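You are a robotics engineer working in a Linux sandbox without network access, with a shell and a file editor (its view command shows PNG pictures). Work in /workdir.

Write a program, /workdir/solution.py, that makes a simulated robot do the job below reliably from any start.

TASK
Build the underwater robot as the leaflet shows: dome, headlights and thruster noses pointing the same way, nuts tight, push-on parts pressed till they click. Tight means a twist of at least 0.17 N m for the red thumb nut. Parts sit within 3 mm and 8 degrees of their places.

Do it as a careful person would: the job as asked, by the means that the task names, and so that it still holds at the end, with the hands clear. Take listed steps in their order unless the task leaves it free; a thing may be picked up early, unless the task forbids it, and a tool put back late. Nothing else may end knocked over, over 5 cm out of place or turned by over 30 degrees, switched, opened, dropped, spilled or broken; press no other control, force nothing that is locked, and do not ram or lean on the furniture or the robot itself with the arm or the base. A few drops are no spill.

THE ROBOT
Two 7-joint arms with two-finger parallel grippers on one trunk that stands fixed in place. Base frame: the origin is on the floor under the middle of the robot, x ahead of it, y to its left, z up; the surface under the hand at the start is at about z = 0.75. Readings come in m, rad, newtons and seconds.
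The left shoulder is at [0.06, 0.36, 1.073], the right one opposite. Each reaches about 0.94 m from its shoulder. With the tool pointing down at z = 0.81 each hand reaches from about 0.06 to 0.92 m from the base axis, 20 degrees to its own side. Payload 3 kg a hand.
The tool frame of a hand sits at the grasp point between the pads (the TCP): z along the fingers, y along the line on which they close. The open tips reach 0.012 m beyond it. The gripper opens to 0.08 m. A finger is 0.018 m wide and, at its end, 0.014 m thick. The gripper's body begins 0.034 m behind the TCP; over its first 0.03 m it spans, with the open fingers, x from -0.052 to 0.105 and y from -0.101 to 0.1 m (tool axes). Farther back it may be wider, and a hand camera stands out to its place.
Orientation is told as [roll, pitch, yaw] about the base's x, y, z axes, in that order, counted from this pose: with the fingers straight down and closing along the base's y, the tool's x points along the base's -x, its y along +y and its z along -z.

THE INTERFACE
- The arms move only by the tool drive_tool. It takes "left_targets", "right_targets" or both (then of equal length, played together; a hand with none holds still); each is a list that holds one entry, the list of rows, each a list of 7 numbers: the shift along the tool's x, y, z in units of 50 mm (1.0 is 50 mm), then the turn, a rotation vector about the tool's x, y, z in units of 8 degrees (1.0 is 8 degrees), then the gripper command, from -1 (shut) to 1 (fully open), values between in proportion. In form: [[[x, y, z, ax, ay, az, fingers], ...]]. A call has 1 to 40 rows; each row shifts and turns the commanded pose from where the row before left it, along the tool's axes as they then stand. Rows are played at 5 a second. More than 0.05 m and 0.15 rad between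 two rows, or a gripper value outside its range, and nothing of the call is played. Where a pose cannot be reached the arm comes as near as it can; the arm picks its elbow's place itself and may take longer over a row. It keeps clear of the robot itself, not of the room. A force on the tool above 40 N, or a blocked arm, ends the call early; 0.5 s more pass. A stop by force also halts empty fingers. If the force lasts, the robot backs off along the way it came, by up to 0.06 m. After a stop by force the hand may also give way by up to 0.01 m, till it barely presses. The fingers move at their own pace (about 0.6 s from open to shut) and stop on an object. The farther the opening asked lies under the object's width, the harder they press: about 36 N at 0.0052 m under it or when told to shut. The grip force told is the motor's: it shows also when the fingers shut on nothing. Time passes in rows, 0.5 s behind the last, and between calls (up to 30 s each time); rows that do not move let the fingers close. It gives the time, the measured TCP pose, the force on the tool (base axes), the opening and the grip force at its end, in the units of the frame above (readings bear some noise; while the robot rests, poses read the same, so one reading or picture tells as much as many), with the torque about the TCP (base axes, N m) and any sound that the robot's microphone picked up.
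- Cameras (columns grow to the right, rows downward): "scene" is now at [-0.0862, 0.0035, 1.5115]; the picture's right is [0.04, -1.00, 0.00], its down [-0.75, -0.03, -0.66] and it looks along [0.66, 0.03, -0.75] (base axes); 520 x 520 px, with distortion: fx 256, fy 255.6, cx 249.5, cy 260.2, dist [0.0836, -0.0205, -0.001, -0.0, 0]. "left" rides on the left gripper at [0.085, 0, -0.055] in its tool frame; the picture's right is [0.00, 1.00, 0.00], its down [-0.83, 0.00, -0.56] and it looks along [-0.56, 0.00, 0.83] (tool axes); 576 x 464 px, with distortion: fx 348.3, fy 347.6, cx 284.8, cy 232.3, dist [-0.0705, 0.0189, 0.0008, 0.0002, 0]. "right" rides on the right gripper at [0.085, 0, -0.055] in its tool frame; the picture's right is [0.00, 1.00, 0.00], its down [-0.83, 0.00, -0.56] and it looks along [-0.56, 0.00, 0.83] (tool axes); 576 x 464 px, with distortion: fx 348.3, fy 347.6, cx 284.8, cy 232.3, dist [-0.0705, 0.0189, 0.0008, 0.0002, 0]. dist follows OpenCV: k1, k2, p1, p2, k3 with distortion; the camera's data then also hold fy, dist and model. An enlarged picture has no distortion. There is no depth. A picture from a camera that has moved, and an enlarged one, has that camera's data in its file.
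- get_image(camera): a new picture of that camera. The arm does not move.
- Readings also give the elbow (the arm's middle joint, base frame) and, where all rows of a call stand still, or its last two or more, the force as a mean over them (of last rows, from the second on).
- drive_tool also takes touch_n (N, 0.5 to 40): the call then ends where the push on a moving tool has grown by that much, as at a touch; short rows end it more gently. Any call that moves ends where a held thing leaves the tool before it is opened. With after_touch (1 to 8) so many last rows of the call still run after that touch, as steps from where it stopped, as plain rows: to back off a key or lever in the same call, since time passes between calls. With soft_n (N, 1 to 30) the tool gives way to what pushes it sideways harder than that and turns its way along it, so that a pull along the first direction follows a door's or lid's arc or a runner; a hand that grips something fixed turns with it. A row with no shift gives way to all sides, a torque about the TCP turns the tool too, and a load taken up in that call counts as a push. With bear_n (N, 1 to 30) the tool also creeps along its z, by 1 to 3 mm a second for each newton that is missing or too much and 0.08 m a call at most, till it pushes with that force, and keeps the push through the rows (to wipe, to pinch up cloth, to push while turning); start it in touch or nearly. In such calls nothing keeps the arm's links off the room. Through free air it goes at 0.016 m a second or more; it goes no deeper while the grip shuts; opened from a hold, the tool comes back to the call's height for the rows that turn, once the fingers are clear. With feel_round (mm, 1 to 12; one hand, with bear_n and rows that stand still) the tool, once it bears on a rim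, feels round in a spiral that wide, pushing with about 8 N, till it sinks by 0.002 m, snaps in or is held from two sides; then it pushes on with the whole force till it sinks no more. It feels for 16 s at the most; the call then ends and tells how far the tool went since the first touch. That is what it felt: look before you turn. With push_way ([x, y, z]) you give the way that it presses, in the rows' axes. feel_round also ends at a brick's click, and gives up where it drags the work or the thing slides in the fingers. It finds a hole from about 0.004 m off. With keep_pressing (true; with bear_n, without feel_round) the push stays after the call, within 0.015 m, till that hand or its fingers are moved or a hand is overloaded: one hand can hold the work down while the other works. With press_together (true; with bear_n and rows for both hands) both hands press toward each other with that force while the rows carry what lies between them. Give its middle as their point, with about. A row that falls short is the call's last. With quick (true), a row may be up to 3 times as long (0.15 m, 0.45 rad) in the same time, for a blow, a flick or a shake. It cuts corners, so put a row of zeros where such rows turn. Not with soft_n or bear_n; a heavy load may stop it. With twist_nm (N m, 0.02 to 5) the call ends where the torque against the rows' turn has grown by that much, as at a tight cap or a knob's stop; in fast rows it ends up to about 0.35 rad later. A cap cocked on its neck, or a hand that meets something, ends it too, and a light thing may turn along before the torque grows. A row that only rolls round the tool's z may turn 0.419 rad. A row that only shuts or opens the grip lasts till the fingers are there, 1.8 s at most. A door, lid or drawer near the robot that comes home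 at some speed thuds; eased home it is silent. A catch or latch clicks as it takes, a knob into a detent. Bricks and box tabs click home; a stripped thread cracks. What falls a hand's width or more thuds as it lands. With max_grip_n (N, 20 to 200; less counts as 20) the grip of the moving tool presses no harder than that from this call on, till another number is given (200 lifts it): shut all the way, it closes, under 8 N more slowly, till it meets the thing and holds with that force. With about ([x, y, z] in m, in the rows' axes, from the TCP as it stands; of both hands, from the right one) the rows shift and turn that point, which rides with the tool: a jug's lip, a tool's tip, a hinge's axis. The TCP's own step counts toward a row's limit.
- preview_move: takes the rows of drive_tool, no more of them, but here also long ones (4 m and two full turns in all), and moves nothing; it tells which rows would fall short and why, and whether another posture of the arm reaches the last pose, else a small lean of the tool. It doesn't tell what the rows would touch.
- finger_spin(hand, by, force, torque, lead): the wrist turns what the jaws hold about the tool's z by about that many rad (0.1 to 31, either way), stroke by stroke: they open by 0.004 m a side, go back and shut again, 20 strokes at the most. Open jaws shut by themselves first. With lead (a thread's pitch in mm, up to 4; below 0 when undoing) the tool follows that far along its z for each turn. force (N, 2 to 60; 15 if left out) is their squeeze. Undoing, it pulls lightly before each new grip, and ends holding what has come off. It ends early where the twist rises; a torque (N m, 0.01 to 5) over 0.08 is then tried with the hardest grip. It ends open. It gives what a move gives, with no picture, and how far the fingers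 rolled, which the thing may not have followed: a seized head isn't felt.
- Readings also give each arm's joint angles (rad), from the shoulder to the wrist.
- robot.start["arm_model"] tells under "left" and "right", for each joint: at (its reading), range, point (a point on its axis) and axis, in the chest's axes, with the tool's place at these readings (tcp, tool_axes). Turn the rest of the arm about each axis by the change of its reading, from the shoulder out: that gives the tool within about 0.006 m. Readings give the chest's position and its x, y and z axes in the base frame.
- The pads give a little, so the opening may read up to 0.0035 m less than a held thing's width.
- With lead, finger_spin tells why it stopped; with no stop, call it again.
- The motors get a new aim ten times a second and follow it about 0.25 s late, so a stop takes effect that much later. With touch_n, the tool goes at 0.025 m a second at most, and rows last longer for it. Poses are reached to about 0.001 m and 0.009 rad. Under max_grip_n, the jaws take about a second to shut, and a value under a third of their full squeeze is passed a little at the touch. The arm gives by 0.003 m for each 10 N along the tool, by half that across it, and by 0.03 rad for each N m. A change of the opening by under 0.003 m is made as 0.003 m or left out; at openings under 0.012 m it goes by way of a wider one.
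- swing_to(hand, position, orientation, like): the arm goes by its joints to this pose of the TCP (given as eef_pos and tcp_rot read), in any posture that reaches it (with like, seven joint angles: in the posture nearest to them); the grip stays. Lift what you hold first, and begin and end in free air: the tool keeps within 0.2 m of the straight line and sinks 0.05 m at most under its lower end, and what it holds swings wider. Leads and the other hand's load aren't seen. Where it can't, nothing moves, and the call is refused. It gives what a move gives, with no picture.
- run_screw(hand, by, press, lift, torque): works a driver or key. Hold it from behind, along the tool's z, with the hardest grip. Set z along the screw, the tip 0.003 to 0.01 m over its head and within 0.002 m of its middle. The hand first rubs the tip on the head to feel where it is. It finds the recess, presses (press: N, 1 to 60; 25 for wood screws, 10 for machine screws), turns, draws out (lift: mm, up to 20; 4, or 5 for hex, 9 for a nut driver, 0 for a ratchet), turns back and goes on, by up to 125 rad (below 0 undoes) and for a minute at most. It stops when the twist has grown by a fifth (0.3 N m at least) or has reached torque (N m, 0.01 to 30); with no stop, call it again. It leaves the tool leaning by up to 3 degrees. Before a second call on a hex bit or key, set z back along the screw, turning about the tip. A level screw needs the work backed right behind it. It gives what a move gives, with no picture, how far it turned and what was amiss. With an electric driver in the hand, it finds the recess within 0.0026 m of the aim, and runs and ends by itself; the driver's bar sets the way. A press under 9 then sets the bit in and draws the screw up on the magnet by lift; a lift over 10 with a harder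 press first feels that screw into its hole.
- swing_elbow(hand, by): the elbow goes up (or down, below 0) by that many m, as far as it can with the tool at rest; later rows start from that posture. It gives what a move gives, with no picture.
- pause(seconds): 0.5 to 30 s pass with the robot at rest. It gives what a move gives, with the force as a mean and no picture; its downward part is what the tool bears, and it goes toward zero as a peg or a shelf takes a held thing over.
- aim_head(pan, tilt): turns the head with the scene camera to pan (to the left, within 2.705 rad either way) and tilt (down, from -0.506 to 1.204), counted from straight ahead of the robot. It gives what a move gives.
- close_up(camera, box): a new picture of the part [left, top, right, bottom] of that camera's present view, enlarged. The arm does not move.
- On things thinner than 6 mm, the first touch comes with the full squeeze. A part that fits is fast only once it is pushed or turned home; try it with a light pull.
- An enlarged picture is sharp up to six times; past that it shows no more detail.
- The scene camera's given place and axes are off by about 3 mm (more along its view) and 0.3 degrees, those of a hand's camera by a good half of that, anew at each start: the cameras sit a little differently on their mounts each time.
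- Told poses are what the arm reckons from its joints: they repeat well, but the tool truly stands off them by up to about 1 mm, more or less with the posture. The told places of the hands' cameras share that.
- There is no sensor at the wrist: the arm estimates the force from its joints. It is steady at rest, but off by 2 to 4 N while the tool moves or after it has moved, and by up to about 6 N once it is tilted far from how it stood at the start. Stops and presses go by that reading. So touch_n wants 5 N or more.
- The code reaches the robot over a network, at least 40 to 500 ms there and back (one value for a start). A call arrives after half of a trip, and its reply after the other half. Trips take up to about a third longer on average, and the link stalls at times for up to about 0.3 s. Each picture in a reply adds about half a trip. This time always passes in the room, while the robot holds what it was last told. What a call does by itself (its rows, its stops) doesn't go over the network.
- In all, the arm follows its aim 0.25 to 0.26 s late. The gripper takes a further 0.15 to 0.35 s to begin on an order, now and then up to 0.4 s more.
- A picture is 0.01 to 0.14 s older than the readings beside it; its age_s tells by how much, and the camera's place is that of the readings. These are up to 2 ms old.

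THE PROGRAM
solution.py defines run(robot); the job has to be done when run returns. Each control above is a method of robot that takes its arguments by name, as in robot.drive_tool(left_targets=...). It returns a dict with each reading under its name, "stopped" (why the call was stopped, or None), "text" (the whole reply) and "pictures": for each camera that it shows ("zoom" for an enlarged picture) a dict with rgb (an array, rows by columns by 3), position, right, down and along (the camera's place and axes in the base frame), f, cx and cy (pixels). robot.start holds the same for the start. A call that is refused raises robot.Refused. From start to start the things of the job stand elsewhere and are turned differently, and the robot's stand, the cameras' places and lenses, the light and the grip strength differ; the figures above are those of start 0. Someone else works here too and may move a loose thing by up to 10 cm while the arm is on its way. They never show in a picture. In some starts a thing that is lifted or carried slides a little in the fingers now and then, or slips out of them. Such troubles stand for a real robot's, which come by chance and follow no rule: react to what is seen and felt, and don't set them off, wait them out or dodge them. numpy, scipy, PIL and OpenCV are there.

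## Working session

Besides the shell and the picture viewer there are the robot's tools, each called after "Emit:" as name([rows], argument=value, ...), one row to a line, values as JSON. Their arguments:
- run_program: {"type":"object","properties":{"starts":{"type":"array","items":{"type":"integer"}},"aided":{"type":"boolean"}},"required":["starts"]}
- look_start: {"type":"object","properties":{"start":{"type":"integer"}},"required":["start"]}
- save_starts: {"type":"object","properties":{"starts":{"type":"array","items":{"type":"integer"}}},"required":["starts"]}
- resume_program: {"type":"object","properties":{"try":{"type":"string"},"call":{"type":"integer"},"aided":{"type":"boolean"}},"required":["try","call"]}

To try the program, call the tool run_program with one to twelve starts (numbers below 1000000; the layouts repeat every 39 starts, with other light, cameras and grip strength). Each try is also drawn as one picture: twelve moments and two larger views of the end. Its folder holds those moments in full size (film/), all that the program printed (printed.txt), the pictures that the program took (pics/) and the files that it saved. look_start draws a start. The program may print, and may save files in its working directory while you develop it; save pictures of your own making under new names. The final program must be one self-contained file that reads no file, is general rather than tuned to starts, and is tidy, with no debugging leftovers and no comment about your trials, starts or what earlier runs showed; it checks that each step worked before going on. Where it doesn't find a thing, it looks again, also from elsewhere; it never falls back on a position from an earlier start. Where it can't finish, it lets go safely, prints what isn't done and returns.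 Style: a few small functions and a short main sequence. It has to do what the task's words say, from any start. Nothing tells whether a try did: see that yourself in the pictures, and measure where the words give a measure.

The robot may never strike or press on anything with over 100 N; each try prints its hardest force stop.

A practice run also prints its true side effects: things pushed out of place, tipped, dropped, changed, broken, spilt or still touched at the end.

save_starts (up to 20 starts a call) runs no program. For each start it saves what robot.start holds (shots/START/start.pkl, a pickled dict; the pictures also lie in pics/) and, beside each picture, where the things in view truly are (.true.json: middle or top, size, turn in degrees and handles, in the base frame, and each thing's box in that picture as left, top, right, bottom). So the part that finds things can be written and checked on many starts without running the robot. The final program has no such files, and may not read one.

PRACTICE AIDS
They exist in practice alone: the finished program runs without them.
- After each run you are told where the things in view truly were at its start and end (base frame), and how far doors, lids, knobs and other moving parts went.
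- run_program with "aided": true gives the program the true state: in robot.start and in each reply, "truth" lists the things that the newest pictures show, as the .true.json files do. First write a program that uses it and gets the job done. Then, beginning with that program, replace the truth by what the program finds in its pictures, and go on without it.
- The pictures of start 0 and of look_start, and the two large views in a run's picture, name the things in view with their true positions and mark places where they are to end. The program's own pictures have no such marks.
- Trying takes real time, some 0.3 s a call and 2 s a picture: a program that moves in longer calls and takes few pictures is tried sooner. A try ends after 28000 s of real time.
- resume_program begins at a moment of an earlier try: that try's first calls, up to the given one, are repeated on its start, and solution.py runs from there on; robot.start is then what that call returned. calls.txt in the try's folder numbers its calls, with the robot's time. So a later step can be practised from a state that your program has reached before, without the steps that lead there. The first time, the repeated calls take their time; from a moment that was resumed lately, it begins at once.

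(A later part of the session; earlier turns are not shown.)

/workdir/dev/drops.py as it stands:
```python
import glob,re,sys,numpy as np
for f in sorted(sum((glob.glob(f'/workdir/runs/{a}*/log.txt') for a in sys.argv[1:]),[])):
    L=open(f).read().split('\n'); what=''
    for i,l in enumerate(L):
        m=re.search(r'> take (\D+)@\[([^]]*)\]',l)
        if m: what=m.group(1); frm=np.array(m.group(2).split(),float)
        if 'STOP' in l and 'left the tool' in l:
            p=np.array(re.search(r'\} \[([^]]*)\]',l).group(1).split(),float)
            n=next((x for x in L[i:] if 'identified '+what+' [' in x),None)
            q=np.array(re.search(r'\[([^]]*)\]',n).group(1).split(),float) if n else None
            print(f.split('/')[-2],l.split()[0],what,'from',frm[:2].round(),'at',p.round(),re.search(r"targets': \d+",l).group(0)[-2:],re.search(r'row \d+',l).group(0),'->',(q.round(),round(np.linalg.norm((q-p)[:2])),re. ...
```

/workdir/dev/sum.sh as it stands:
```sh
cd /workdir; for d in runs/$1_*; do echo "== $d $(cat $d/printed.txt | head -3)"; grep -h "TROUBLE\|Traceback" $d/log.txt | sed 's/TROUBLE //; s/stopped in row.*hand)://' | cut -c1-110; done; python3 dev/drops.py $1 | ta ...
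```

Emit:
run_program(starts=[123,124,125,126])

```text
start 123: the program ran to its end; ended at 2033 s after 724 calls; force stops 0; side effects: none; picture: runs/031_start123/film.png
truly, at the start (base frame, m): vehicle frame middle [0.818, 0.095, 0.794], turned -93.0 degrees; pressure hull middle [0.85, -0.176, 0.779], turned -85.0 degrees; vehicle deck middle [0.841, 0.385, 0.767], turned -84.0 degrees; ballast weight middle [0.716, -0.011, 0.764], turned -77.0 degrees; ballast weight middle [0.778, -0.071, 0.764], turned -62.0 degrees; battery pack middle [0.82, -0.331, 0.768], turned -117.0 degrees; thruster middle [0.72, -0.063, 0.774], turned -110.0 degrees; headlight middle [0.733, -0.24, 0.769], turned -116.0 degrees; red thumb nut middle [0.666, -0.098, 0.757], turned -94.0 degrees; propeller middle [0.672, -0.186, 0.759], turned -110.0 degrees; propeller guard middle [0.625, 0.161, 0.764], turned -86.0 degrees; float middle [0.639, 0.23, 0.766], turned -87.0 degrees; float middle [0.627, 0.329, 0.766], turned -59.0 degrees; thruster middle [0.736, -0.156, 0.774], turned -68.0 degrees; headlight middle [0.716, -0.33, 0.769], turned -85.0 degrees; red thumb nut middle [0.619, -0.156, 0.757], turned -109.0 degrees
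truly, at the end (base frame, m): vehicle frame middle [0.643, 0.041, 0.794], turned -90.0 degrees; pressure hull middle [0.643, 0.015, 0.792], turned -91.0 degrees; vehicle deck middle [0.643, 0.041, 0.843], turned -90.0 degrees; ballast weight middle [0.598, 0.019, 0.778], turned -138.0 degrees; thruster middle [0.599, 0.114, 0.789], turned -91.0 degrees; headlight middle [0.688, -0.036, 0.783], turned -90.0 degrees; red thumb nut middle [0.593, 0.069, 0.838], turned -45.0 degrees; propeller guard middle [0.598, 0.019, 0.845], turned -90.0 degrees; float middle [0.6, 0.121, 0.847], turned 0.0 degrees; float middle [0.688, 0.12, 0.847], turned -91.0 degrees; headlight middle [0.598, -0.036, 0.783], turned -91.0 degrees; red thumb nut middle [0.693, 0.068, 0.838], turned -145.0 degrees; propeller middle [0.598, 0.016, 0.844], turned -91.0 degrees; propeller guard middle [0.688, 0.018, 0.845], turned 30.0 degrees; float middle [0.599, -0.039, 0.847], turned -91.0 degrees; float middle [0.687, -0.04, 0.847], turned 179.0 degrees

start 124: the program ran to its end; ended at 1888 s after 761 calls; force stops 0; side effects: none; picture: runs/031_start124/film.png
truly, at the start (base frame, m): vehicle frame middle [0.824, 0.085, 0.794], turned -96.0 degrees; pressure hull middle [0.85, -0.154, 0.779], turned -82.0 degrees; vehicle deck middle [0.829, 0.368, 0.767], turned -93.0 degrees; ballast weight middle [0.712, -0.04, 0.764], turned -86.0 degrees; ballast weight middle [0.771, -0.103, 0.764], turned -70.0 degrees; battery pack middle [0.803, -0.285, 0.768], turned -115.0 degrees; thruster middle [0.656, -0.027, 0.774], turned -102.0 degrees; headlight middle [0.582, -0.132, 0.769], turned -99.0 degrees; red thumb nut middle [0.592, -0.015, 0.757], turned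 -118.0 degrees; propeller middle [0.594, -0.204, 0.759], turned -73.0 degrees; propeller guard middle [0.694, 0.171, 0.764], turned -86.0 degrees; float middle [0.653, 0.247, 0.766], turned -83.0 degrees; float middle [0.665, 0.328, 0.766], turned -114.0 degrees; thruster middle [0.765, -0.156, 0.774], turned -70.0 degrees; headlight middle [0.699, -0.345, 0.769], turned -86.0 degrees; red thumb nut middle [0.768, -0.217, 0.757], turned -120.0 degrees
truly, at the end (base frame, m): vehicle frame middle [0.638, 0.038, 0.794], turned -91.0 degrees; pressure hull middle [0.638, 0.013, 0.792], turned -91.0 degrees; vehicle deck middle [0.638, 0.038, 0.843], turned -91.0 degrees; ballast weight middle [0.594, 0.017, 0.778], turned -146.0 degrees; thruster middle [0.595, 0.112, 0.789], turned -91.0 degrees; headlight middle [0.592, -0.038, 0.783], turned -91.0 degrees; red thumb nut middle [0.589, 0.067, 0.838], turned -156.0 degrees; propeller middle [0.593, 0.014, 0.844], turned -97.0 degrees; propeller guard middle [0.593, 0.017, 0.845], turned 149.0 degrees; float middle [0.595, 0.119, 0.847], turned -1.0 degrees; float middle [0.683, 0.118, 0.847], turned -1.0 degrees; headlight middle [0.682, -0.039, 0.783], turned -91.0 degrees; red thumb nut middle [0.689, 0.066, 0.838], turned -147.0 degrees; propeller middle [0.683, 0.013, 0.844], turned -95.0 degrees; propeller guard middle [0.683, 0.016, 0.845], turned -31.0 degrees; float middle [0.593, -0.041, 0.847], turned 179.0 degrees

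start 125: the program ran to its end; ended at 1674 s after 731 calls; force stops 0; side effects: none; picture: runs/031_start125/film.png
truly, at the start (base frame, m): vehicle frame middle [0.785, 0.066, 0.794], turned -95.0 degrees; pressure hull middle [0.908, -0.137, 0.779], turned -67.0 degrees; vehicle deck middle [0.834, 0.331, 0.767], turned -89.0 degrees; ballast weight middle [0.814, -0.081, 0.764], turned -66.0 degrees; ballast weight middle [0.662, -0.028, 0.764], turned -58.0 degrees; battery pack middle [0.814, -0.289, 0.768], turned -124.0 degrees; thruster middle [0.583, -0.02, 0.774], turned -110.0 degrees; headlight middle [0.803, -0.133, 0.769], turned -54.0 degrees; red thumb nut middle [0.62, -0.094, 0.757], turned -83.0 degrees; propeller middle [0.604, -0.19, 0.759], turned -105.0 degrees; propeller guard middle [0.612, 0.162, 0.764], turned -111.0 degrees; float middle [0.72, 0.248, 0.766], turned -88.0 degrees; float middle [0.656, 0.319, 0.766], turned -111.0 degrees; thruster middle [0.707, -0.085, 0.774], turned -77.0 degrees; headlight middle [0.74, -0.212, 0.769], turned -61.0 degrees; red thumb nut middle [0.616, -0.141, 0.757], turned -92.0 degrees
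truly, at the end (base frame, m): vehicle frame middle [0.649, 0.02, 0.794], turned -89.0 degrees; pressure hull middle [0.65, -0.006, 0.792], turned -89.0 degrees; vehicle deck middle [0.649, 0.02, 0.843], turned -89.0 degrees; ballast weight middle [0.605, -0.002, 0.778], turned -36.0 degrees; headlight middle [0.605, -0.058, 0.783], turned -90.0 degrees; red thumb nut middle [0.699, 0.049, 0.838], turned -139.0 degrees; propeller guard middle [0.695, -0.001, 0.845], turned -90.0 degrees; float middle [0.694, -0.059, 0.847], turned -89.0 degrees; float middle [0.604, 0.099, 0.847], turned 1.0 degrees; thruster middle [0.603, 0.092, 0.789], turned -89.0 degrees; headlight middle [0.696, -0.057, 0.783], turned -89.0 degrees; red thumb nut middle [0.599, 0.047, 0.838], turned -109.0 degrees; propeller middle [0.604, -0.005, 0.844], turned -97.0 degrees; propeller guard middle [0.605, -0.003, 0.845], turned -89.0 degrees; float middle [0.692, 0.101, 0.847], turned 1.0 degrees; float middle [0.606, -0.061, 0.847], turned -179.0 degrees

start 126: the program ran to its end; ended at 1753 s after 701 calls; force stops 0; side effects: none; picture: runs/031_start126/film.png
truly, at the start (base frame, m): vehicle frame middle [0.795, 0.095, 0.794], turned -92.0 degrees; pressure hull middle [0.925, -0.195, 0.779], turned -83.0 degrees; vehicle deck middle [0.816, 0.361, 0.767], turned -87.0 degrees; ballast weight middle [0.842, -0.079, 0.764], turned -57.0 degrees; ballast weight middle [0.67, -0.017, 0.764], turned -57.0 degrees; battery pack middle [0.89, -0.314, 0.768], turned -105.0 degrees; thruster middle [0.752, -0.122, 0.774], turned -68.0 degrees; headlight middle [0.772, -0.266, 0.769], turned -56.0 degrees; red thumb nut middle [0.61, -0.075, 0.757], turned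 -80.0 degrees; propeller middle [0.63, -0.213, 0.759], turned -115.0 degrees; propeller guard middle [0.611, 0.146, 0.764], turned -91.0 degrees; float middle [0.661, 0.257, 0.766], turned -90.0 degrees; float middle [0.648, 0.324, 0.766], turned -84.0 degrees; thruster middle [0.71, -0.189, 0.774], turned -73.0 degrees; headlight middle [0.695, -0.33, 0.769], turned -89.0 degrees; red thumb nut middle [0.739, -0.055, 0.757], turned -97.0 degrees
truly, at the end (base frame, m): vehicle frame middle [0.642, 0.04, 0.794], turned -90.0 degrees; pressure hull middle [0.643, 0.014, 0.792], turned -89.0 degrees; vehicle deck middle [0.643, 0.04, 0.843], turned -90.0 degrees; ballast weight middle [0.597, 0.017, 0.778], turned 19.0 degrees; thruster middle [0.597, 0.112, 0.789], turned -89.0 degrees; headlight middle [0.598, -0.038, 0.783], turned -89.0 degrees; red thumb nut middle [0.592, 0.068, 0.838], turned -43.0 degrees; propeller middle [0.688, 0.015, 0.844], turned -92.0 degrees; propeller guard middle [0.689, 0.018, 0.845], turned -30.0 degrees; float middle [0.687, 0.12, 0.847], turned 0.0 degrees; float middle [0.6, -0.041, 0.847], turned -91.0 degrees; headlight middle [0.688, -0.037, 0.783], turned -89.0 degrees; red thumb nut middle [0.692, 0.068, 0.838], turned -107.0 degrees; propeller middle [0.599, 0.015, 0.844], turned -90.0 degrees; propeller guard middle [0.599, 0.017, 0.845], turned 151.0 degrees; float middle [0.599, 0.119, 0.847], turned 1.0 degrees
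```

```bash
cd /workdir && bash dev/sum.sh 031; for d in runs/031_*; do echo $d; cat $d/printed.txt | head; grep -c finger_spin $d/calls.txt; done; grep -i "spin" runs/031_start123/log.txt | head -40
```

```text
== runs/031_start123 
#41 169s a propeller guard is not where it was
== runs/031_start124 
#340 736s the left arm was stopped on its way:  the held thing left the tool; the commanded pose is now the me
== runs/031_start125 
== runs/031_start126 
031_start124 #340 deck from [830. 369.] at [813. 338. 833.] 26 row 6 -> None
runs/031_start123
26
runs/031_start124
27
runs/031_start125
23
runs/031_start126
21
#384 969s    . finger_spin {'hand': 'right', 'by': 2.060117632613918, 'force': 28, 'torque': 0.28, 'lead': 1.0} [691.00 69.20 854.40] [-0.17 0.11 -58.44] gap 35.90 F [-2.00 -0.20 -0.90] Tz -10.00 q [0.63 0.95 -0.05 1.17 0.05 1.03 1.59]  fingers rolled: 2.059 | strokes: 2
#393 996s    . finger_spin {'hand': 'right', 'by': 4.5, 'force': 28, 'torque': 0.28, 'lead': 1.0} [690.40 69.50 849.40] [0.11 0.00 -41.08] gap 37.40 F [-1.20 0.80 0.60] Tz -11.00 q [0.65 0.95 -0.08 1.18 0.08 1.01 1.28]  fingers rolled: 4.503 | strokes: 2
#397 1016s    . finger_spin {'hand': 'right', 'by': 4.5, 'force': 28, 'torque': 0.28, 'lead': 1.0} [691.70 68.50 848.20] [-0.11 0.00 -41.08] gap 37.40 F [-1.40 -0.10 -1.40] Tz -9.00 q [0.67 0.96 -0.11 1.17 0.11 1.02 1.26]  fingers rolled: 4.503 | strokes: 2
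#401 1036s    . finger_spin {'hand': 'right', 'by': 4.5, 'force': 28, 'torque': 0.28, 'lead': 1.0} [691.30 68.70 851.10] [0.11 0.11 -41.20] gap 37.60 F [0.00 1.60 -0.60] Tz 6.00 q [0.68 0.95 -0.13 1.18 0.12 1.02 1.26]  fingers rolled: 4.503 | strokes: 2
#405 1057s    . finger_spin {'hand': 'right', 'by': 4.5, 'force': 28, 'torque': 0.28, 'lead': 1.0} [691.80 68.60 850.50] [0.11 0.11 -40.79] gap 36.10 F [-1.90 -0.30 -0.80] Tz 9.00 q [0.68 0.96 -0.14 1.17 0.13 1.02 1.25]  fingers rolled: 4.503 | strokes: 2
#409 1077s    . finger_spin {'hand': 'right', 'by': 4.5, 'force': 28, 'torque': 0.28, 'lead': 1.0} [691.90 68.30 850.10] [0.00 0.17 -41.31] gap 37.60 F [-0.80 -0.30 -1.30] Tz -6.00 q [0.69 0.96 -0.14 1.17 0.14 1.02 1.25]  fingers rolled: 4.503 | strokes: 2
#413 1097s    . finger_spin {'hand': 'right', 'by': 4.5, 'force': 28, 'torque': 0.28, 'lead': 1.0} [692.00 68.10 848.70] [0.11 0.11 -41.20] gap 37.20 F [-0.70 1.80 -0.80] Tz -10.00 q [0.69 0.96 -0.15 1.17 0.14 1.02 1.25]  fingers rolled: 4.503 | strokes: 2
#417 1117s    . finger_spin {'hand': 'right', 'by': 4.5, 'force': 28, 'torque': 0.28, 'lead': 1.0} [692.00 68.20 848.60] [0.00 0.23 -40.79] gap 37.40 F [-1.50 0.20 -1.30] Tz -9.00 q [0.69 0.96 -0.15 1.17 0.14 1.02 1.24]  fingers rolled: 4.503 | strokes: 2
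#421 1137s    . finger_spin {'hand': 'right', 'by': 4.5, 'force': 28, 'torque': 0.28, 'lead': 1.0} [692.30 68.00 848.00] [0.00 -0.17 -41.31] gap 37.20 F [-0.60 0.30 -0.30] Tz -3.00 q [0.69 0.96 -0.15 1.17 0.14 1.02 1.25]  fingers rolled: 4.503 | strokes: 2
#425 1164s    . finger_spin {'hand': 'right', 'by': 4.5, 'force': 28, 'torque': 0.28, 'lead': 1.0} [691.70 68.20 850.90] [-0.11 0.29 176.70] gap 37.20 F [-1.60 2.50 -0.70] Tz -2.00 q [0.30 1.01 0.46 1.17 -0.45 1.06 -2.29] STOP t the wrist rose to the torque asked for fingers rolled: 1.03 | strokes: 2
#429 1212s    . finger_spin {'hand': 'right', 'by': 4.5, 'force': 28, 'torque': 0.28, 'lead': 1.0} [691.80 68.00 849.90] [0.00 -0.23 3.67] gap 36.50 F [-1.00 0.80 -1.50] Tz 0.00 q [0.61 0.95 -0.03 1.18 0.02 1.01 0.52]  fingers rolled: 4.503 | strokes: 7
#433 1254s    . finger_spin {'hand': 'right', 'by': 4.5, 'force': 28, 'torque': 0.28, 'lead': 1.0} [691.20 68.40 848.80] [0.00 -0.17 -45.72] gap 37.40 F [-0.90 0.70 -1.40] Tz -13.00 q [0.68 0.96 -0.13 1.17 0.12 1.02 1.34]  fingers rolled: 4.503 | strokes: 5
#437 1298s    . finger_spin {'hand': 'right', 'by': 4.5, 'force': 28, 'torque': 0.28, 'lead': 1.0} [694.90 67.00 848.40] [-0.52 0.17 -0.29] gap 37.20 F [-3.60 2.20 0.70] Tz -13.00 q [0.61 0.97 -0.02 1.14 0.01 1.04 0.59]  fingers rolled: 4.503 | strokes: 5
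#441 1320s    . finger_spin {'hand': 'right', 'by': 4.5, 'force': 28, 'torque': 0.28, 'lead': 1.0} [694.10 67.60 851.00] [0.29 0.00 -41.31] gap 37.20 F [-1.20 1.10 -0.10] Tz 1.00 q [0.69 0.96 -0.14 1.17 0.14 1.02 1.25]  fingers rolled: 4.503 | strokes: 2
#445 1369s    . finger_spin {'hand': 'right', 'by': 4.5, 'force': 28, 'torque': 0.28, 'lead': 1.0} [692.90 68.30 850.60] [0.29 -0.23 46.41] gap 37.20 F [-0.40 0.80 -2.00] Tz -12.00 q [0.52 0.96 0.11 1.17 -0.10 1.02 -0.17] STOP t the wrist rose to the torque asked for fingers rolled: 2.793 | strokes: 6
#464 1410s    . finger_spin {'hand': 'right', 'by': 3.0094382819049934, 'force': 28, 'torque': 0.28, 'lead': 1.0} [592.50 70.20 855.50] [-0.11 0.11 -53.51] gap 35.90 F [-1.60 0.10 -1.40] Tz 1.00 q [0.82 0.68 -0.16 1.66 0.14 0.82 1.53]  fingers rolled: 3.002 | strokes: 2
#473 1438s    . finger_spin {'hand': 'right', 'by': 4.5, 'force': 28, 'torque': 0.28, 'lead': 1.0} [591.30 70.10 850.60] [0.00 0.11 -36.27] gap 37.20 F [-1.00 0.90 -0.50] Tz -7.00 q [0.77 0.68 -0.11 1.66 0.10 0.80 1.26]  fingers rolled: 4.503 | strokes: 2
#477 1458s    . finger_spin {'hand': 'right', 'by': 4.5, 'force': 28, 'torque': 0.28, 'lead': 1.0} [592.70 69.70 850.50] [0.11 0.00 -36.38] gap 37.60 F [-1.80 0.10 -1.00] Tz -12.00 q [0.78 0.69 -0.11 1.66 0.10 0.80 1.25]  fingers rolled: 4.503 | strokes: 2
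#481 1478s    . finger_spin {'hand': 'right', 'by': 4.5, 'force': 28, 'torque': 0.28, 'lead': 1.0} [592.60 69.70 849.70] [0.00 0.00 -36.33] gap 37.40 F [-1.80 2.10 -1.80] Tz -1.00 q [0.78 0.69 -0.12 1.66 0.10 0.80 1.25]  fingers rolled: 4.503 | strokes: 2
#485 1498s    . finger_spin {'hand': 'right', 'by': 4.5, 'force': 28, 'torque': 0.28, 'lead': 1.0} [592.90 69.50 848.80] [-0.11 -0.06 -36.73] gap 37.20 F [-1.30 0.50 -1.00] Tz -12.00 q [0.79 0.69 -0.12 1.66 0.11 0.80 1.26]  fingers rolled: 4.503 | strokes: 2
#489 1518s    . finger_spin {'hand': 'right', 'by': 4.5, 'force': 28, 'torque': 0.28, 'lead': 1.0} [592.50 69.50 848.00] [0.11 0.11 -36.33] gap 37.60 F [-0.60 0.80 -0.40] Tz -1.00 q [0.78 0.69 -0.12 1.66 0.11 0.80 1.25]  fingers rolled: 4.503 | strokes: 2
#493 1538s    . finger_spin {'hand': 'right', 'by': 4.5, 'force': 28, 'torque': 0.28, 'lead': 1.0} [593.00 69.20 850.60] [0.11 0.11 -36.33] gap 36.10 F [-2.00 -1.30 -0.90] Tz -9.00 q [0.78 0.69 -0.12 1.66 0.11 0.80 1.25]  fingers rolled: 4.503 | strokes: 2
#497 1558s    . finger_spin {'hand': 'right', 'by': 4.5, 'force': 28, 'torque': 0.28, 'lead': 1.0} [593.00 69.30 849.80] [0.00 -0.11 -36.61] gap 37.60 F [-2.20 0.40 -1.30] Tz -3.00 q [0.79 0.69 -0.12 1.66 0.11 0.80 1.25]  fingers rolled: 4.503 | strokes: 2
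#501 1589s    . finger_spin {'hand': 'right', 'by': 4.5, 'force': 28, 'torque': 0.28, 'lead': 1.0} [592.70 69.50 849.30] [0.00 -0.11 11.97] gap 36.50 F [-2.20 0.10 -1.10] Tz -1.00 q [0.61 0.69 0.08 1.66 -0.07 0.80 0.51]  fingers rolled: 4.503 | strokes: 3
#505 1614s    . finger_spin {'hand': 'right', 'by': 4.5, 'force': 28, 'torque': 0.28, 'lead': 1.0} [592.70 69.50 849.60] [0.00 -0.23 175.67] gap 37.20 F [-1.30 1.20 -1.60] Tz -6.00 q [0.20 0.79 0.57 1.64 -0.52 0.88 -2.09] STOP t the wrist rose to the torque asked for fingers rolled: 0.681 | strokes: 2
#509 1631s    . finger_spin {'hand': 'right', 'by': 4.5, 'force': 28, 'torque': 0.28, 'lead': 1.0} [593.20 70.00 850.80] [0.00 0.00 -155.50] gap 37.20 F [-1.70 1.70 -1.40] Tz 5.00 q [0.14 0.82 0.65 1.63 -0.60 0.91 -2.55] STOP t the wrist rose to the torque asked for fingers rolled: 0.209 | strokes: 2
```

View /workdir/runs/031_start125/film.png

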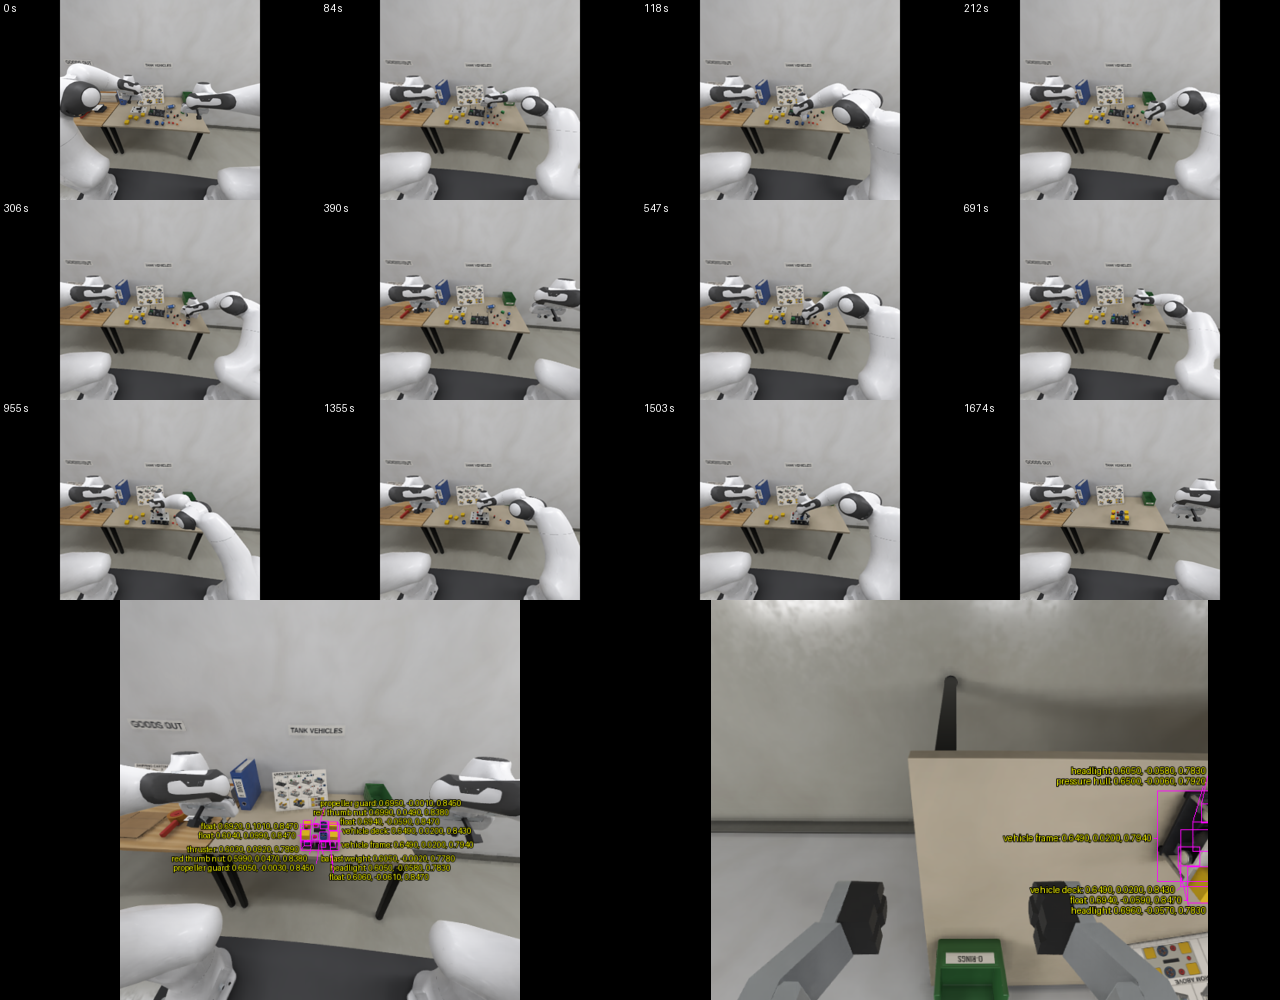

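```bash
cd /workdir && sed -n 60,400p src/1_shapes.py
```

```text
def lean_of(T):
    return np.arccos(np.clip(T[2, 2], -1, 1))


def apart(A, B):
    return norm(A[:3, 3] - B[:3, 3])


def turned(T, sides):
    """The poses that look like T to a part with so many sides."""
    return [T @ flat(yaw=2 * np.pi * k / (sides or 24)) for k in range(sides or 24)]


# ---------------------------------------------------------------- solid models (drawn in mm)

def circle(r, n=24, phase=0.5):
    a = (np.arange(n) + phase) * 2 * np.pi / n
    return r * np.c_[np.cos(a), np.sin(a)]


def rect(a, b, rounding=0):
    corners = np.array([[1, 1], [-1, 1], [-1, -1], [1, -1]]) * [a / 2 - rounding, b / 2 - rounding]
    return np.repeat(corners, 4, 0) + circle(rounding, 16) if rounding else corners


def loft(colour, sections, at=(0, 0), axis="z", edges="all", placed=np.eye(4)):
    """A convex solid through outlines at heights along z or x; edges tells which of them show."""
    rings = np.array([np.c_[outline + at, np.full(len(outline), h)] for outline, h in sections]) * MM
    return colour, apply(placed, rings if axis == "z" else rings[..., [2, 0, 1]]), edges


def prism(colour, outline, low, high, *where, **how):
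    return loft(colour, [(outline, low), (outline, high)], *where, **how)


def lathe(colour, profile, *where, **how):
    return loft(colour, [(circle(r), h) for r, h in profile], *where, **how)


def dome(r, base, height):
    return [(r * np.cos(a), base + height * np.sin(a)) for a in np.linspace(0, 1.4, 5)]


class Model:
    """Convex solids, kept as their bounding planes and as sample points along their edges."""

    def __init__(self, solids):
        self.solids, self.colours = solids, np.array([colour for colour, _, _ in solids] + [UNKNOWN])
        self.planes, edges, shown = [], [], []
        for _, rings, which in solids:
            ahead = np.roll(rings, -1, 1)
            side = unit(np.cross(ahead[1:] - rings[:-1], rings[1:] - ahead[:-1]))
            cap = np.tile(unit(np.cross(rings[0, 1] - rings[0, 0], rings[0, 2] - rings[0, 1])), (1, rings.shape[1], 1))
            bands = np.vstack([-cap, side, cap])
            normals = bands.reshape(-1, 3)[rings.shape[1] - 1:1 - rings.shape[1]]
            self.planes.append((normals, (rings.reshape(-1, 3) @ normals.T).max(0) - 0.1 * MM))
            around = np.concatenate([rings, ahead, bands[:-1], bands[1:]], -1).reshape(-1, 12)
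            along = np.concatenate([rings[:-1], rings[1:], side, np.roll(side, 1, 1)], -1).reshape(-1, 12)
            edges += [along, around[:-rings.shape[1]], around[-rings.shape[1]:]]
            shown += [which == "all"] * (len(along) + len(around) - rings.shape[1]) + [which != "none"] * rings.shape[1]
        edges = np.vstack(edges)
        corners = np.vstack([edges[:, :3], edges[:, 3:6]])
        self.centre = (corners.min(0) + corners.max(0)) / 2
        self.radius = norm(corners - self.centre, axis=1).max()
        run = edges[:, 3:6] - edges[:, :3]
        counts = np.ceil(norm(run, axis=1) / (1.0 * MM + self.radius / 80)).astype(int)
        edge = np.repeat(np.arange(len(edges)), counts)
        share = np.concatenate([(np.arange(n) + 0.5) / n for n in counts])
        points = edges[edge, :3] + run[edge] * share[:, None]
        self.cloud = points[np.unique(np.round(points / (2.5 * MM)), axis=0, return_index=True)[1]]
        keep = np.array(shown)[edge]
        self.points, edge = points[keep], edge[keep]
        self.tangents, self.faces = unit(run)[edge], edges[edge, 6:].reshape(-1, 2, 3)
        self.sharp = (self.faces[:, 0] * self.faces[:, 1]).sum(1) < 0.8

    def cast(self, eye, rays):
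        """For each ray, the multiple of it at which it first meets a solid, and which (-1: none)."""
        first, solid = np.full(len(rays), np.inf), np.full(len(rays), -1)
        near = np.flatnonzero(norm(np.cross(unit(rays), self.centre - eye), axis=1) < self.radius)
        for k, (normals, offsets) in enumerate(self.planes if len(near) else ()):
            slope = rays[near] @ normals.T + 1e-12
            t = (offsets - normals @ eye) / slope
            enter, leave = np.where(slope < 0, t, 0).max(1), np.where(slope > 0, t, np.inf).min(1)
            hit = (enter < leave) & (enter < first[near])
            first[near[hit]], solid[near[hit]] = enter[hit], k
        return first, solid

    def hides(self, eye, points):
        rays = points - eye
        return self.cast(eye, rays)[0] < 1 - 0.5 * MM / norm(rays, axis=1)

    def outline(self, eye):
        """Indices of the edge points that show from eye."""
        front = (self.faces * (eye - self.points)[:, None]).sum(-1) > 0
        i = np.flatnonzero((front[:, 0] != front[:, 1]) | (front[:, 0] & self.sharp))
        return i[~self.hides(eye, self.points[i])]


def underside(colour, outline):
    """The mouth of a hole in a part's bottom."""
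    return prism(colour, outline, -1, 0.1, edges="top", placed=DOWN)


def plate(colour, length, width, low, high):
    """A slab, with unseen ribs that put sample points all over its face."""
    ribs = [prism(colour, rect(length - 4, y), high - 1, high, edges="none") for y in range(14, width, 28)]
    return [prism(colour, rect(length, width), low, high)] + ribs


def frame_solids():
    solids = plate(DARK, 220, 132, 7.2, 13) + [prism(DARK, rect(216, 128), 0, 7.2, edges="none")]
    sockets = [(GREEN, rect(49.5, 35.5), (-81, 0))] + [(GREY, rect(17.5, 45.3), (x, 0)) for x in (-35.4, 59.5)]
    for s in (1, -1):
        sockets += [(GREY, rect(29.5, 23.5), (-76, s * 45)), (GREY, rect(25.5, 21.5), (76, s * 45)),
                    (GREY, circle(15.85), (22, s * 45))]
        solids += [prism(SHINY, circle(6.5), 13, 76, (-28, s * 50)),
                   lathe(SHINY, [(3, 76), (3, 88), (2, 89)], (-28, s * 50))]
        solids += [prism(SHINY, circle(3.5), 13, 76, (x, s * 61)) for x in (-105, 105)]
    for colour, outline, at in sockets:
        hollow = outline * (1 - 3.5 / abs(outline).max(0))
        solids += [prism(colour, outline, 13, 22, at, edges="top"), prism(DARK, hollow, 21, 22.1, at, edges="none")]
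    return solids


def deck_solids():
    solids = [*plate(GREY, 220, 136, 0, 4), prism(DARK, circle(3.9), 4, 15, (-80, 0)),
              loft(DARK, [(rect(70, 14, 2), 4), (rect(70, 14, 2), 32), (rect(67, 11, 2), 34)], edges="none")]
    for s in (1, -1):
        solids += [prism(DARK, circle(19.45), 4, 9.5, (22, s * 45)),
                   prism(SHINY, circle(3.9), 3, 4.1, (-28, s * 50), edges="top")]
        solids += [prism(DARK, rect(11.8, 11.8), 4, 14.8, (x, s * 44)) for x in (-80, 80)]
    return solids


def hull_solids():
    half = np.array([[19.1, 6.2], [26.1, 15.4], [26.1, 43.7], [14, 56.7]])
    flange = np.vstack([half, half[::-1] * [-1, 1]])
    solids = [prism(BLUE, circle(23.6), -45, 58.1, (0, 30.3), "x"), lathe(DARK, dome(22.6, 58.1, 22.3), (0, 30.3), "x")]
    for x in (-47.6, 47.6):
        solids += [prism(SHINY, flange, x - 5.05, x + 5.05, (0, 0), "x"), prism(SHINY, rect(10.1, 38), 0, 6.2, (x, 0))]
    return solids


def propeller_solids():
    blades = [prism(ORANGE, circle(5.8, 6, 0), -0.5, 0.5, placed=flat(yaw=a) @ pose((0.0106, 0, 0.0047), (0.32, 0, 0)))
              for a in np.radians([0, 120, 240])]
    return [lathe(ORANGE, [(6.15, 0), (6.15, 17.5), (4.65, 19)])] + blades


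def guard_solids():
    spokes = [prism(BLUE, rect(40, 2.3), 27, 28.2, edges="top", placed=flat(yaw=a)) for a in np.radians([0, 60, 120])]
    mouths = [prism(SHINY, circle(20), 27, 28.1, edges="top"), underside(SHINY, circle(20))]
    return [prism(BLUE, circle(23.15), 0, 28)] + mouths + spokes


def thruster_solids():
    axis = (0, 31), "x"
    return [prism(BLUE, circle(18), -13, 13, *axis), prism(DARK, rect(22, 16), 0, 14),
            prism(ROTOR, circle(14.5), -13.1, -12, *axis), prism(SHINY, circle(14.5), 12, 13.1, *axis),
            lathe(DARK, [(5.9, 13), (4.7, 16), (1.5, 20)], *axis)]


def headlight_solids():
    axis = (0, 25), "x"
    return [lathe(DARK, [(8, -12), (11, -9), (11, 9)], *axis), prism(DARK, rect(18, 14), 0, 15.5),
            prism(GREY, circle(12.55), 9, 14.8, *axis), prism(SHINY, circle(10.5), 14.8, 15.1, *axis)]


def battery_solids():
    poles = [prism(SHINY, circle(2.6), 33.8, 35.2, (x, 0)) for x in (-12, 12)]
    return [loft(GREEN, [(rect(42, 28), 0), (rect(42, 28), 31.8), (rect(38, 24), 33.8)])] + poles


def nut_solids():
    return [prism(RED, circle(12.1), 4.6, 14.9), prism(RED, circle(7), 0, 4.6),
            prism(SHINY, circle(3.3), 14, 15, edges="top"), underside(SHINY, circle(3.3))]


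def float_solids():
    return [prism(YELLOW, rect(46, 46, 5), 0, 32), underside(DARK, rect(12.5, 12.5))]


def weight_solids():
    return [lathe(SHINY, [(12, 0), (12, 27), (11, 28)]), prism(GREY, circle(11), 27, 28.1, edges="none")]


@lru_cache
def fingers(gap_mm):
    """Both fingers, a little oversize, in the tool's frame."""
    pieces = [[(-1, 16, -8), (-1, 16, 13)], [(11, 28, -36), (11, 28, -22), (6, 17, -7)]]
    return Model([loft(DARK, [(rect(22, b - a) + [0, s * (gap_mm + a + b) / 2], z) for a, b, z in piece])
                  for s in (1, -1) for piece in pieces])


def pad_edges(gap):
    """Points on the plainest edges of both pads, and the edges' directions, in the tool's frame."""
    lines = np.array([[9, 3, 9.8, 9, 7.3, 9.8], [9, 9.3, 6.8, 9, 9.3, -3.5], [6, 8, -5.5, -5.7, 8, -5.5],
                      [-7.7, 7, -5.5, -7.7, 2, -5.5]]).reshape(-1, 2, 3) * MM + [0, gap / 2, 0]
    start, end = np.vstack([lines, lines * [1, -1, 1]]).transpose(1, 0, 2)
    return np.linspace(start, end, 10).reshape(-1, 3), np.tile(unit(end - start), (10, 1))


class Kind:
    """A kind of part.  It looks the same from `sides` directions about its upright axis (0: round).

    grips lists the ways to hold it, best first, as (point between the pads, width, heading of the
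    hand or None for any, angles by which the hand may roll about the part's x) in mm and degrees.
    A fallen part may be held by the `low_grips` as well.
    """

    def __init__(self, name, count, colour, sides, solids, grips, low_grips=()):
        self.name, self.count, self.colour, self.sides, self.model = name, count, colour, sides, Model(solids)
        self.grips, self.low_grips = list(grips), list(low_grips)


def across(heights, *widths):
    """Grips on a part's upright axis: across y and x with two widths, from any side with one."""
    return [((0, 0, z), w, h) for z in heights for w, h in zip(widths, (0, 90) if widths[1:] else [None])]


FRAME = Kind("frame", 1, DARK, 1, frame_solids(), [((-28, y, 56), 13, None) for y in (-50, 50)])
DECK = Kind("deck", 1, GREY, 1, deck_solids(), [((0, 0, 18), 14, 0), ((0, 0, 21), 70, 90)])
HULL = Kind("pressure hull", 1, BLUE, 1, hull_solids(),
            [((x, 0, 30.3), 47, 0, 0, -15, 15, -25, 25, -33, 33, -36, 36) for x in (-14, 0, 24, -25)],
            [((0, 0, 30.3), 47, 0, -63, 63, -100, 100)])
GUARD = Kind("propeller guard", 2, BLUE, 6, guard_solids(), across([22], 46), across([14, 7], 46))
FLOAT = Kind("float", 4, YELLOW, 4, float_solids(), across([23], 46, 46), across([16, 9], 46, 46))
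THRUSTER = Kind("thruster", 2, BLUE, 1, thruster_solids(), [((0, 0, 44), 26, 90), ((0, 0, 28), 36, 0)],
                [((0, y, 31), 26, 90) for y in (-13, 13)] + across([7], 16, 22) + [((0, 0, 31), 36, 0, -20, 20)])
BATTERY = Kind("battery pack", 1, GREEN, 2, battery_solids(), across([25], 28, 42), across([17, 9], 28, 42))
BEACON = Kind("beacon", 1, RED, 0, [prism(DARK, circle(9), 0, 35), lathe(RED, [(8.75, 35)] + dome(8.75, 39.6, 10.9))],
              across([23], 18), across([32], 18))
NUT = Kind("thumb nut", 2, RED, 0, nut_solids(), across([12], 24), across([10, 7.5], 24))
PROPELLER = Kind("propeller", 2, ORANGE, 3, propeller_solids(), across([14.5], 12),
                 [((-5.3, 0, 4.7), 29, 0), ((2.7, -4.6, 4.7), 29, 120), ((2.7, 4.6, 4.7), 29, 240)])
HEADLIGHT = Kind("headlight", 2, DARK, 1, headlight_solids(), [((-1.5, 0, 24), 22, 0), ((1.5, 0, 25), 27, 90)],
                 across([7], 14, 18))
WEIGHT = Kind("ballast weight", 2, GREY, 0, weight_solids(), across([19], 24), across([14, 9], 24))
KINDS = [FRAME, DECK, HULL, GUARD, FLOAT, THRUSTER, BATTERY, BEACON, NUT, PROPELLER, HEADLIGHT, WEIGHT]


class Thing:
    """One part.  It stands at T; when fitted or held, it rides at `seat` on its `base`.

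    A lost part has to be looked for; T then tells where it was last seen, if it ever was.
    """

    def __init__(self, kind, seat=None, base=None):
        self.kind, self.model, self.seat, self.base, self.lost = kind, kind.model, seat, base, seat is None

    @property
    def T(self):
        return self.seat if self.base is None else self.base.T @ self.seat

    @T.setter
    def T(self, T):
        self.seat = T if self.base is None else inv(self.base.T) @ T

    def attach(self, base):
        T, self.base = self.T, base
        self.T = T

    def forget(self):
        self.attach(None)
        self.lost = True

    @property
    def middle(self):
        return apply(self.T, self.model.centre)

    @property
    def cloud(self):
        return apply(self.T, self.model.cloud)

    @property
    def fallen(self):
        return self.base is None and bool(lean_of(self.T) > 0.17 or self.T[2, 3] > TABLE + 4 * MM)
```

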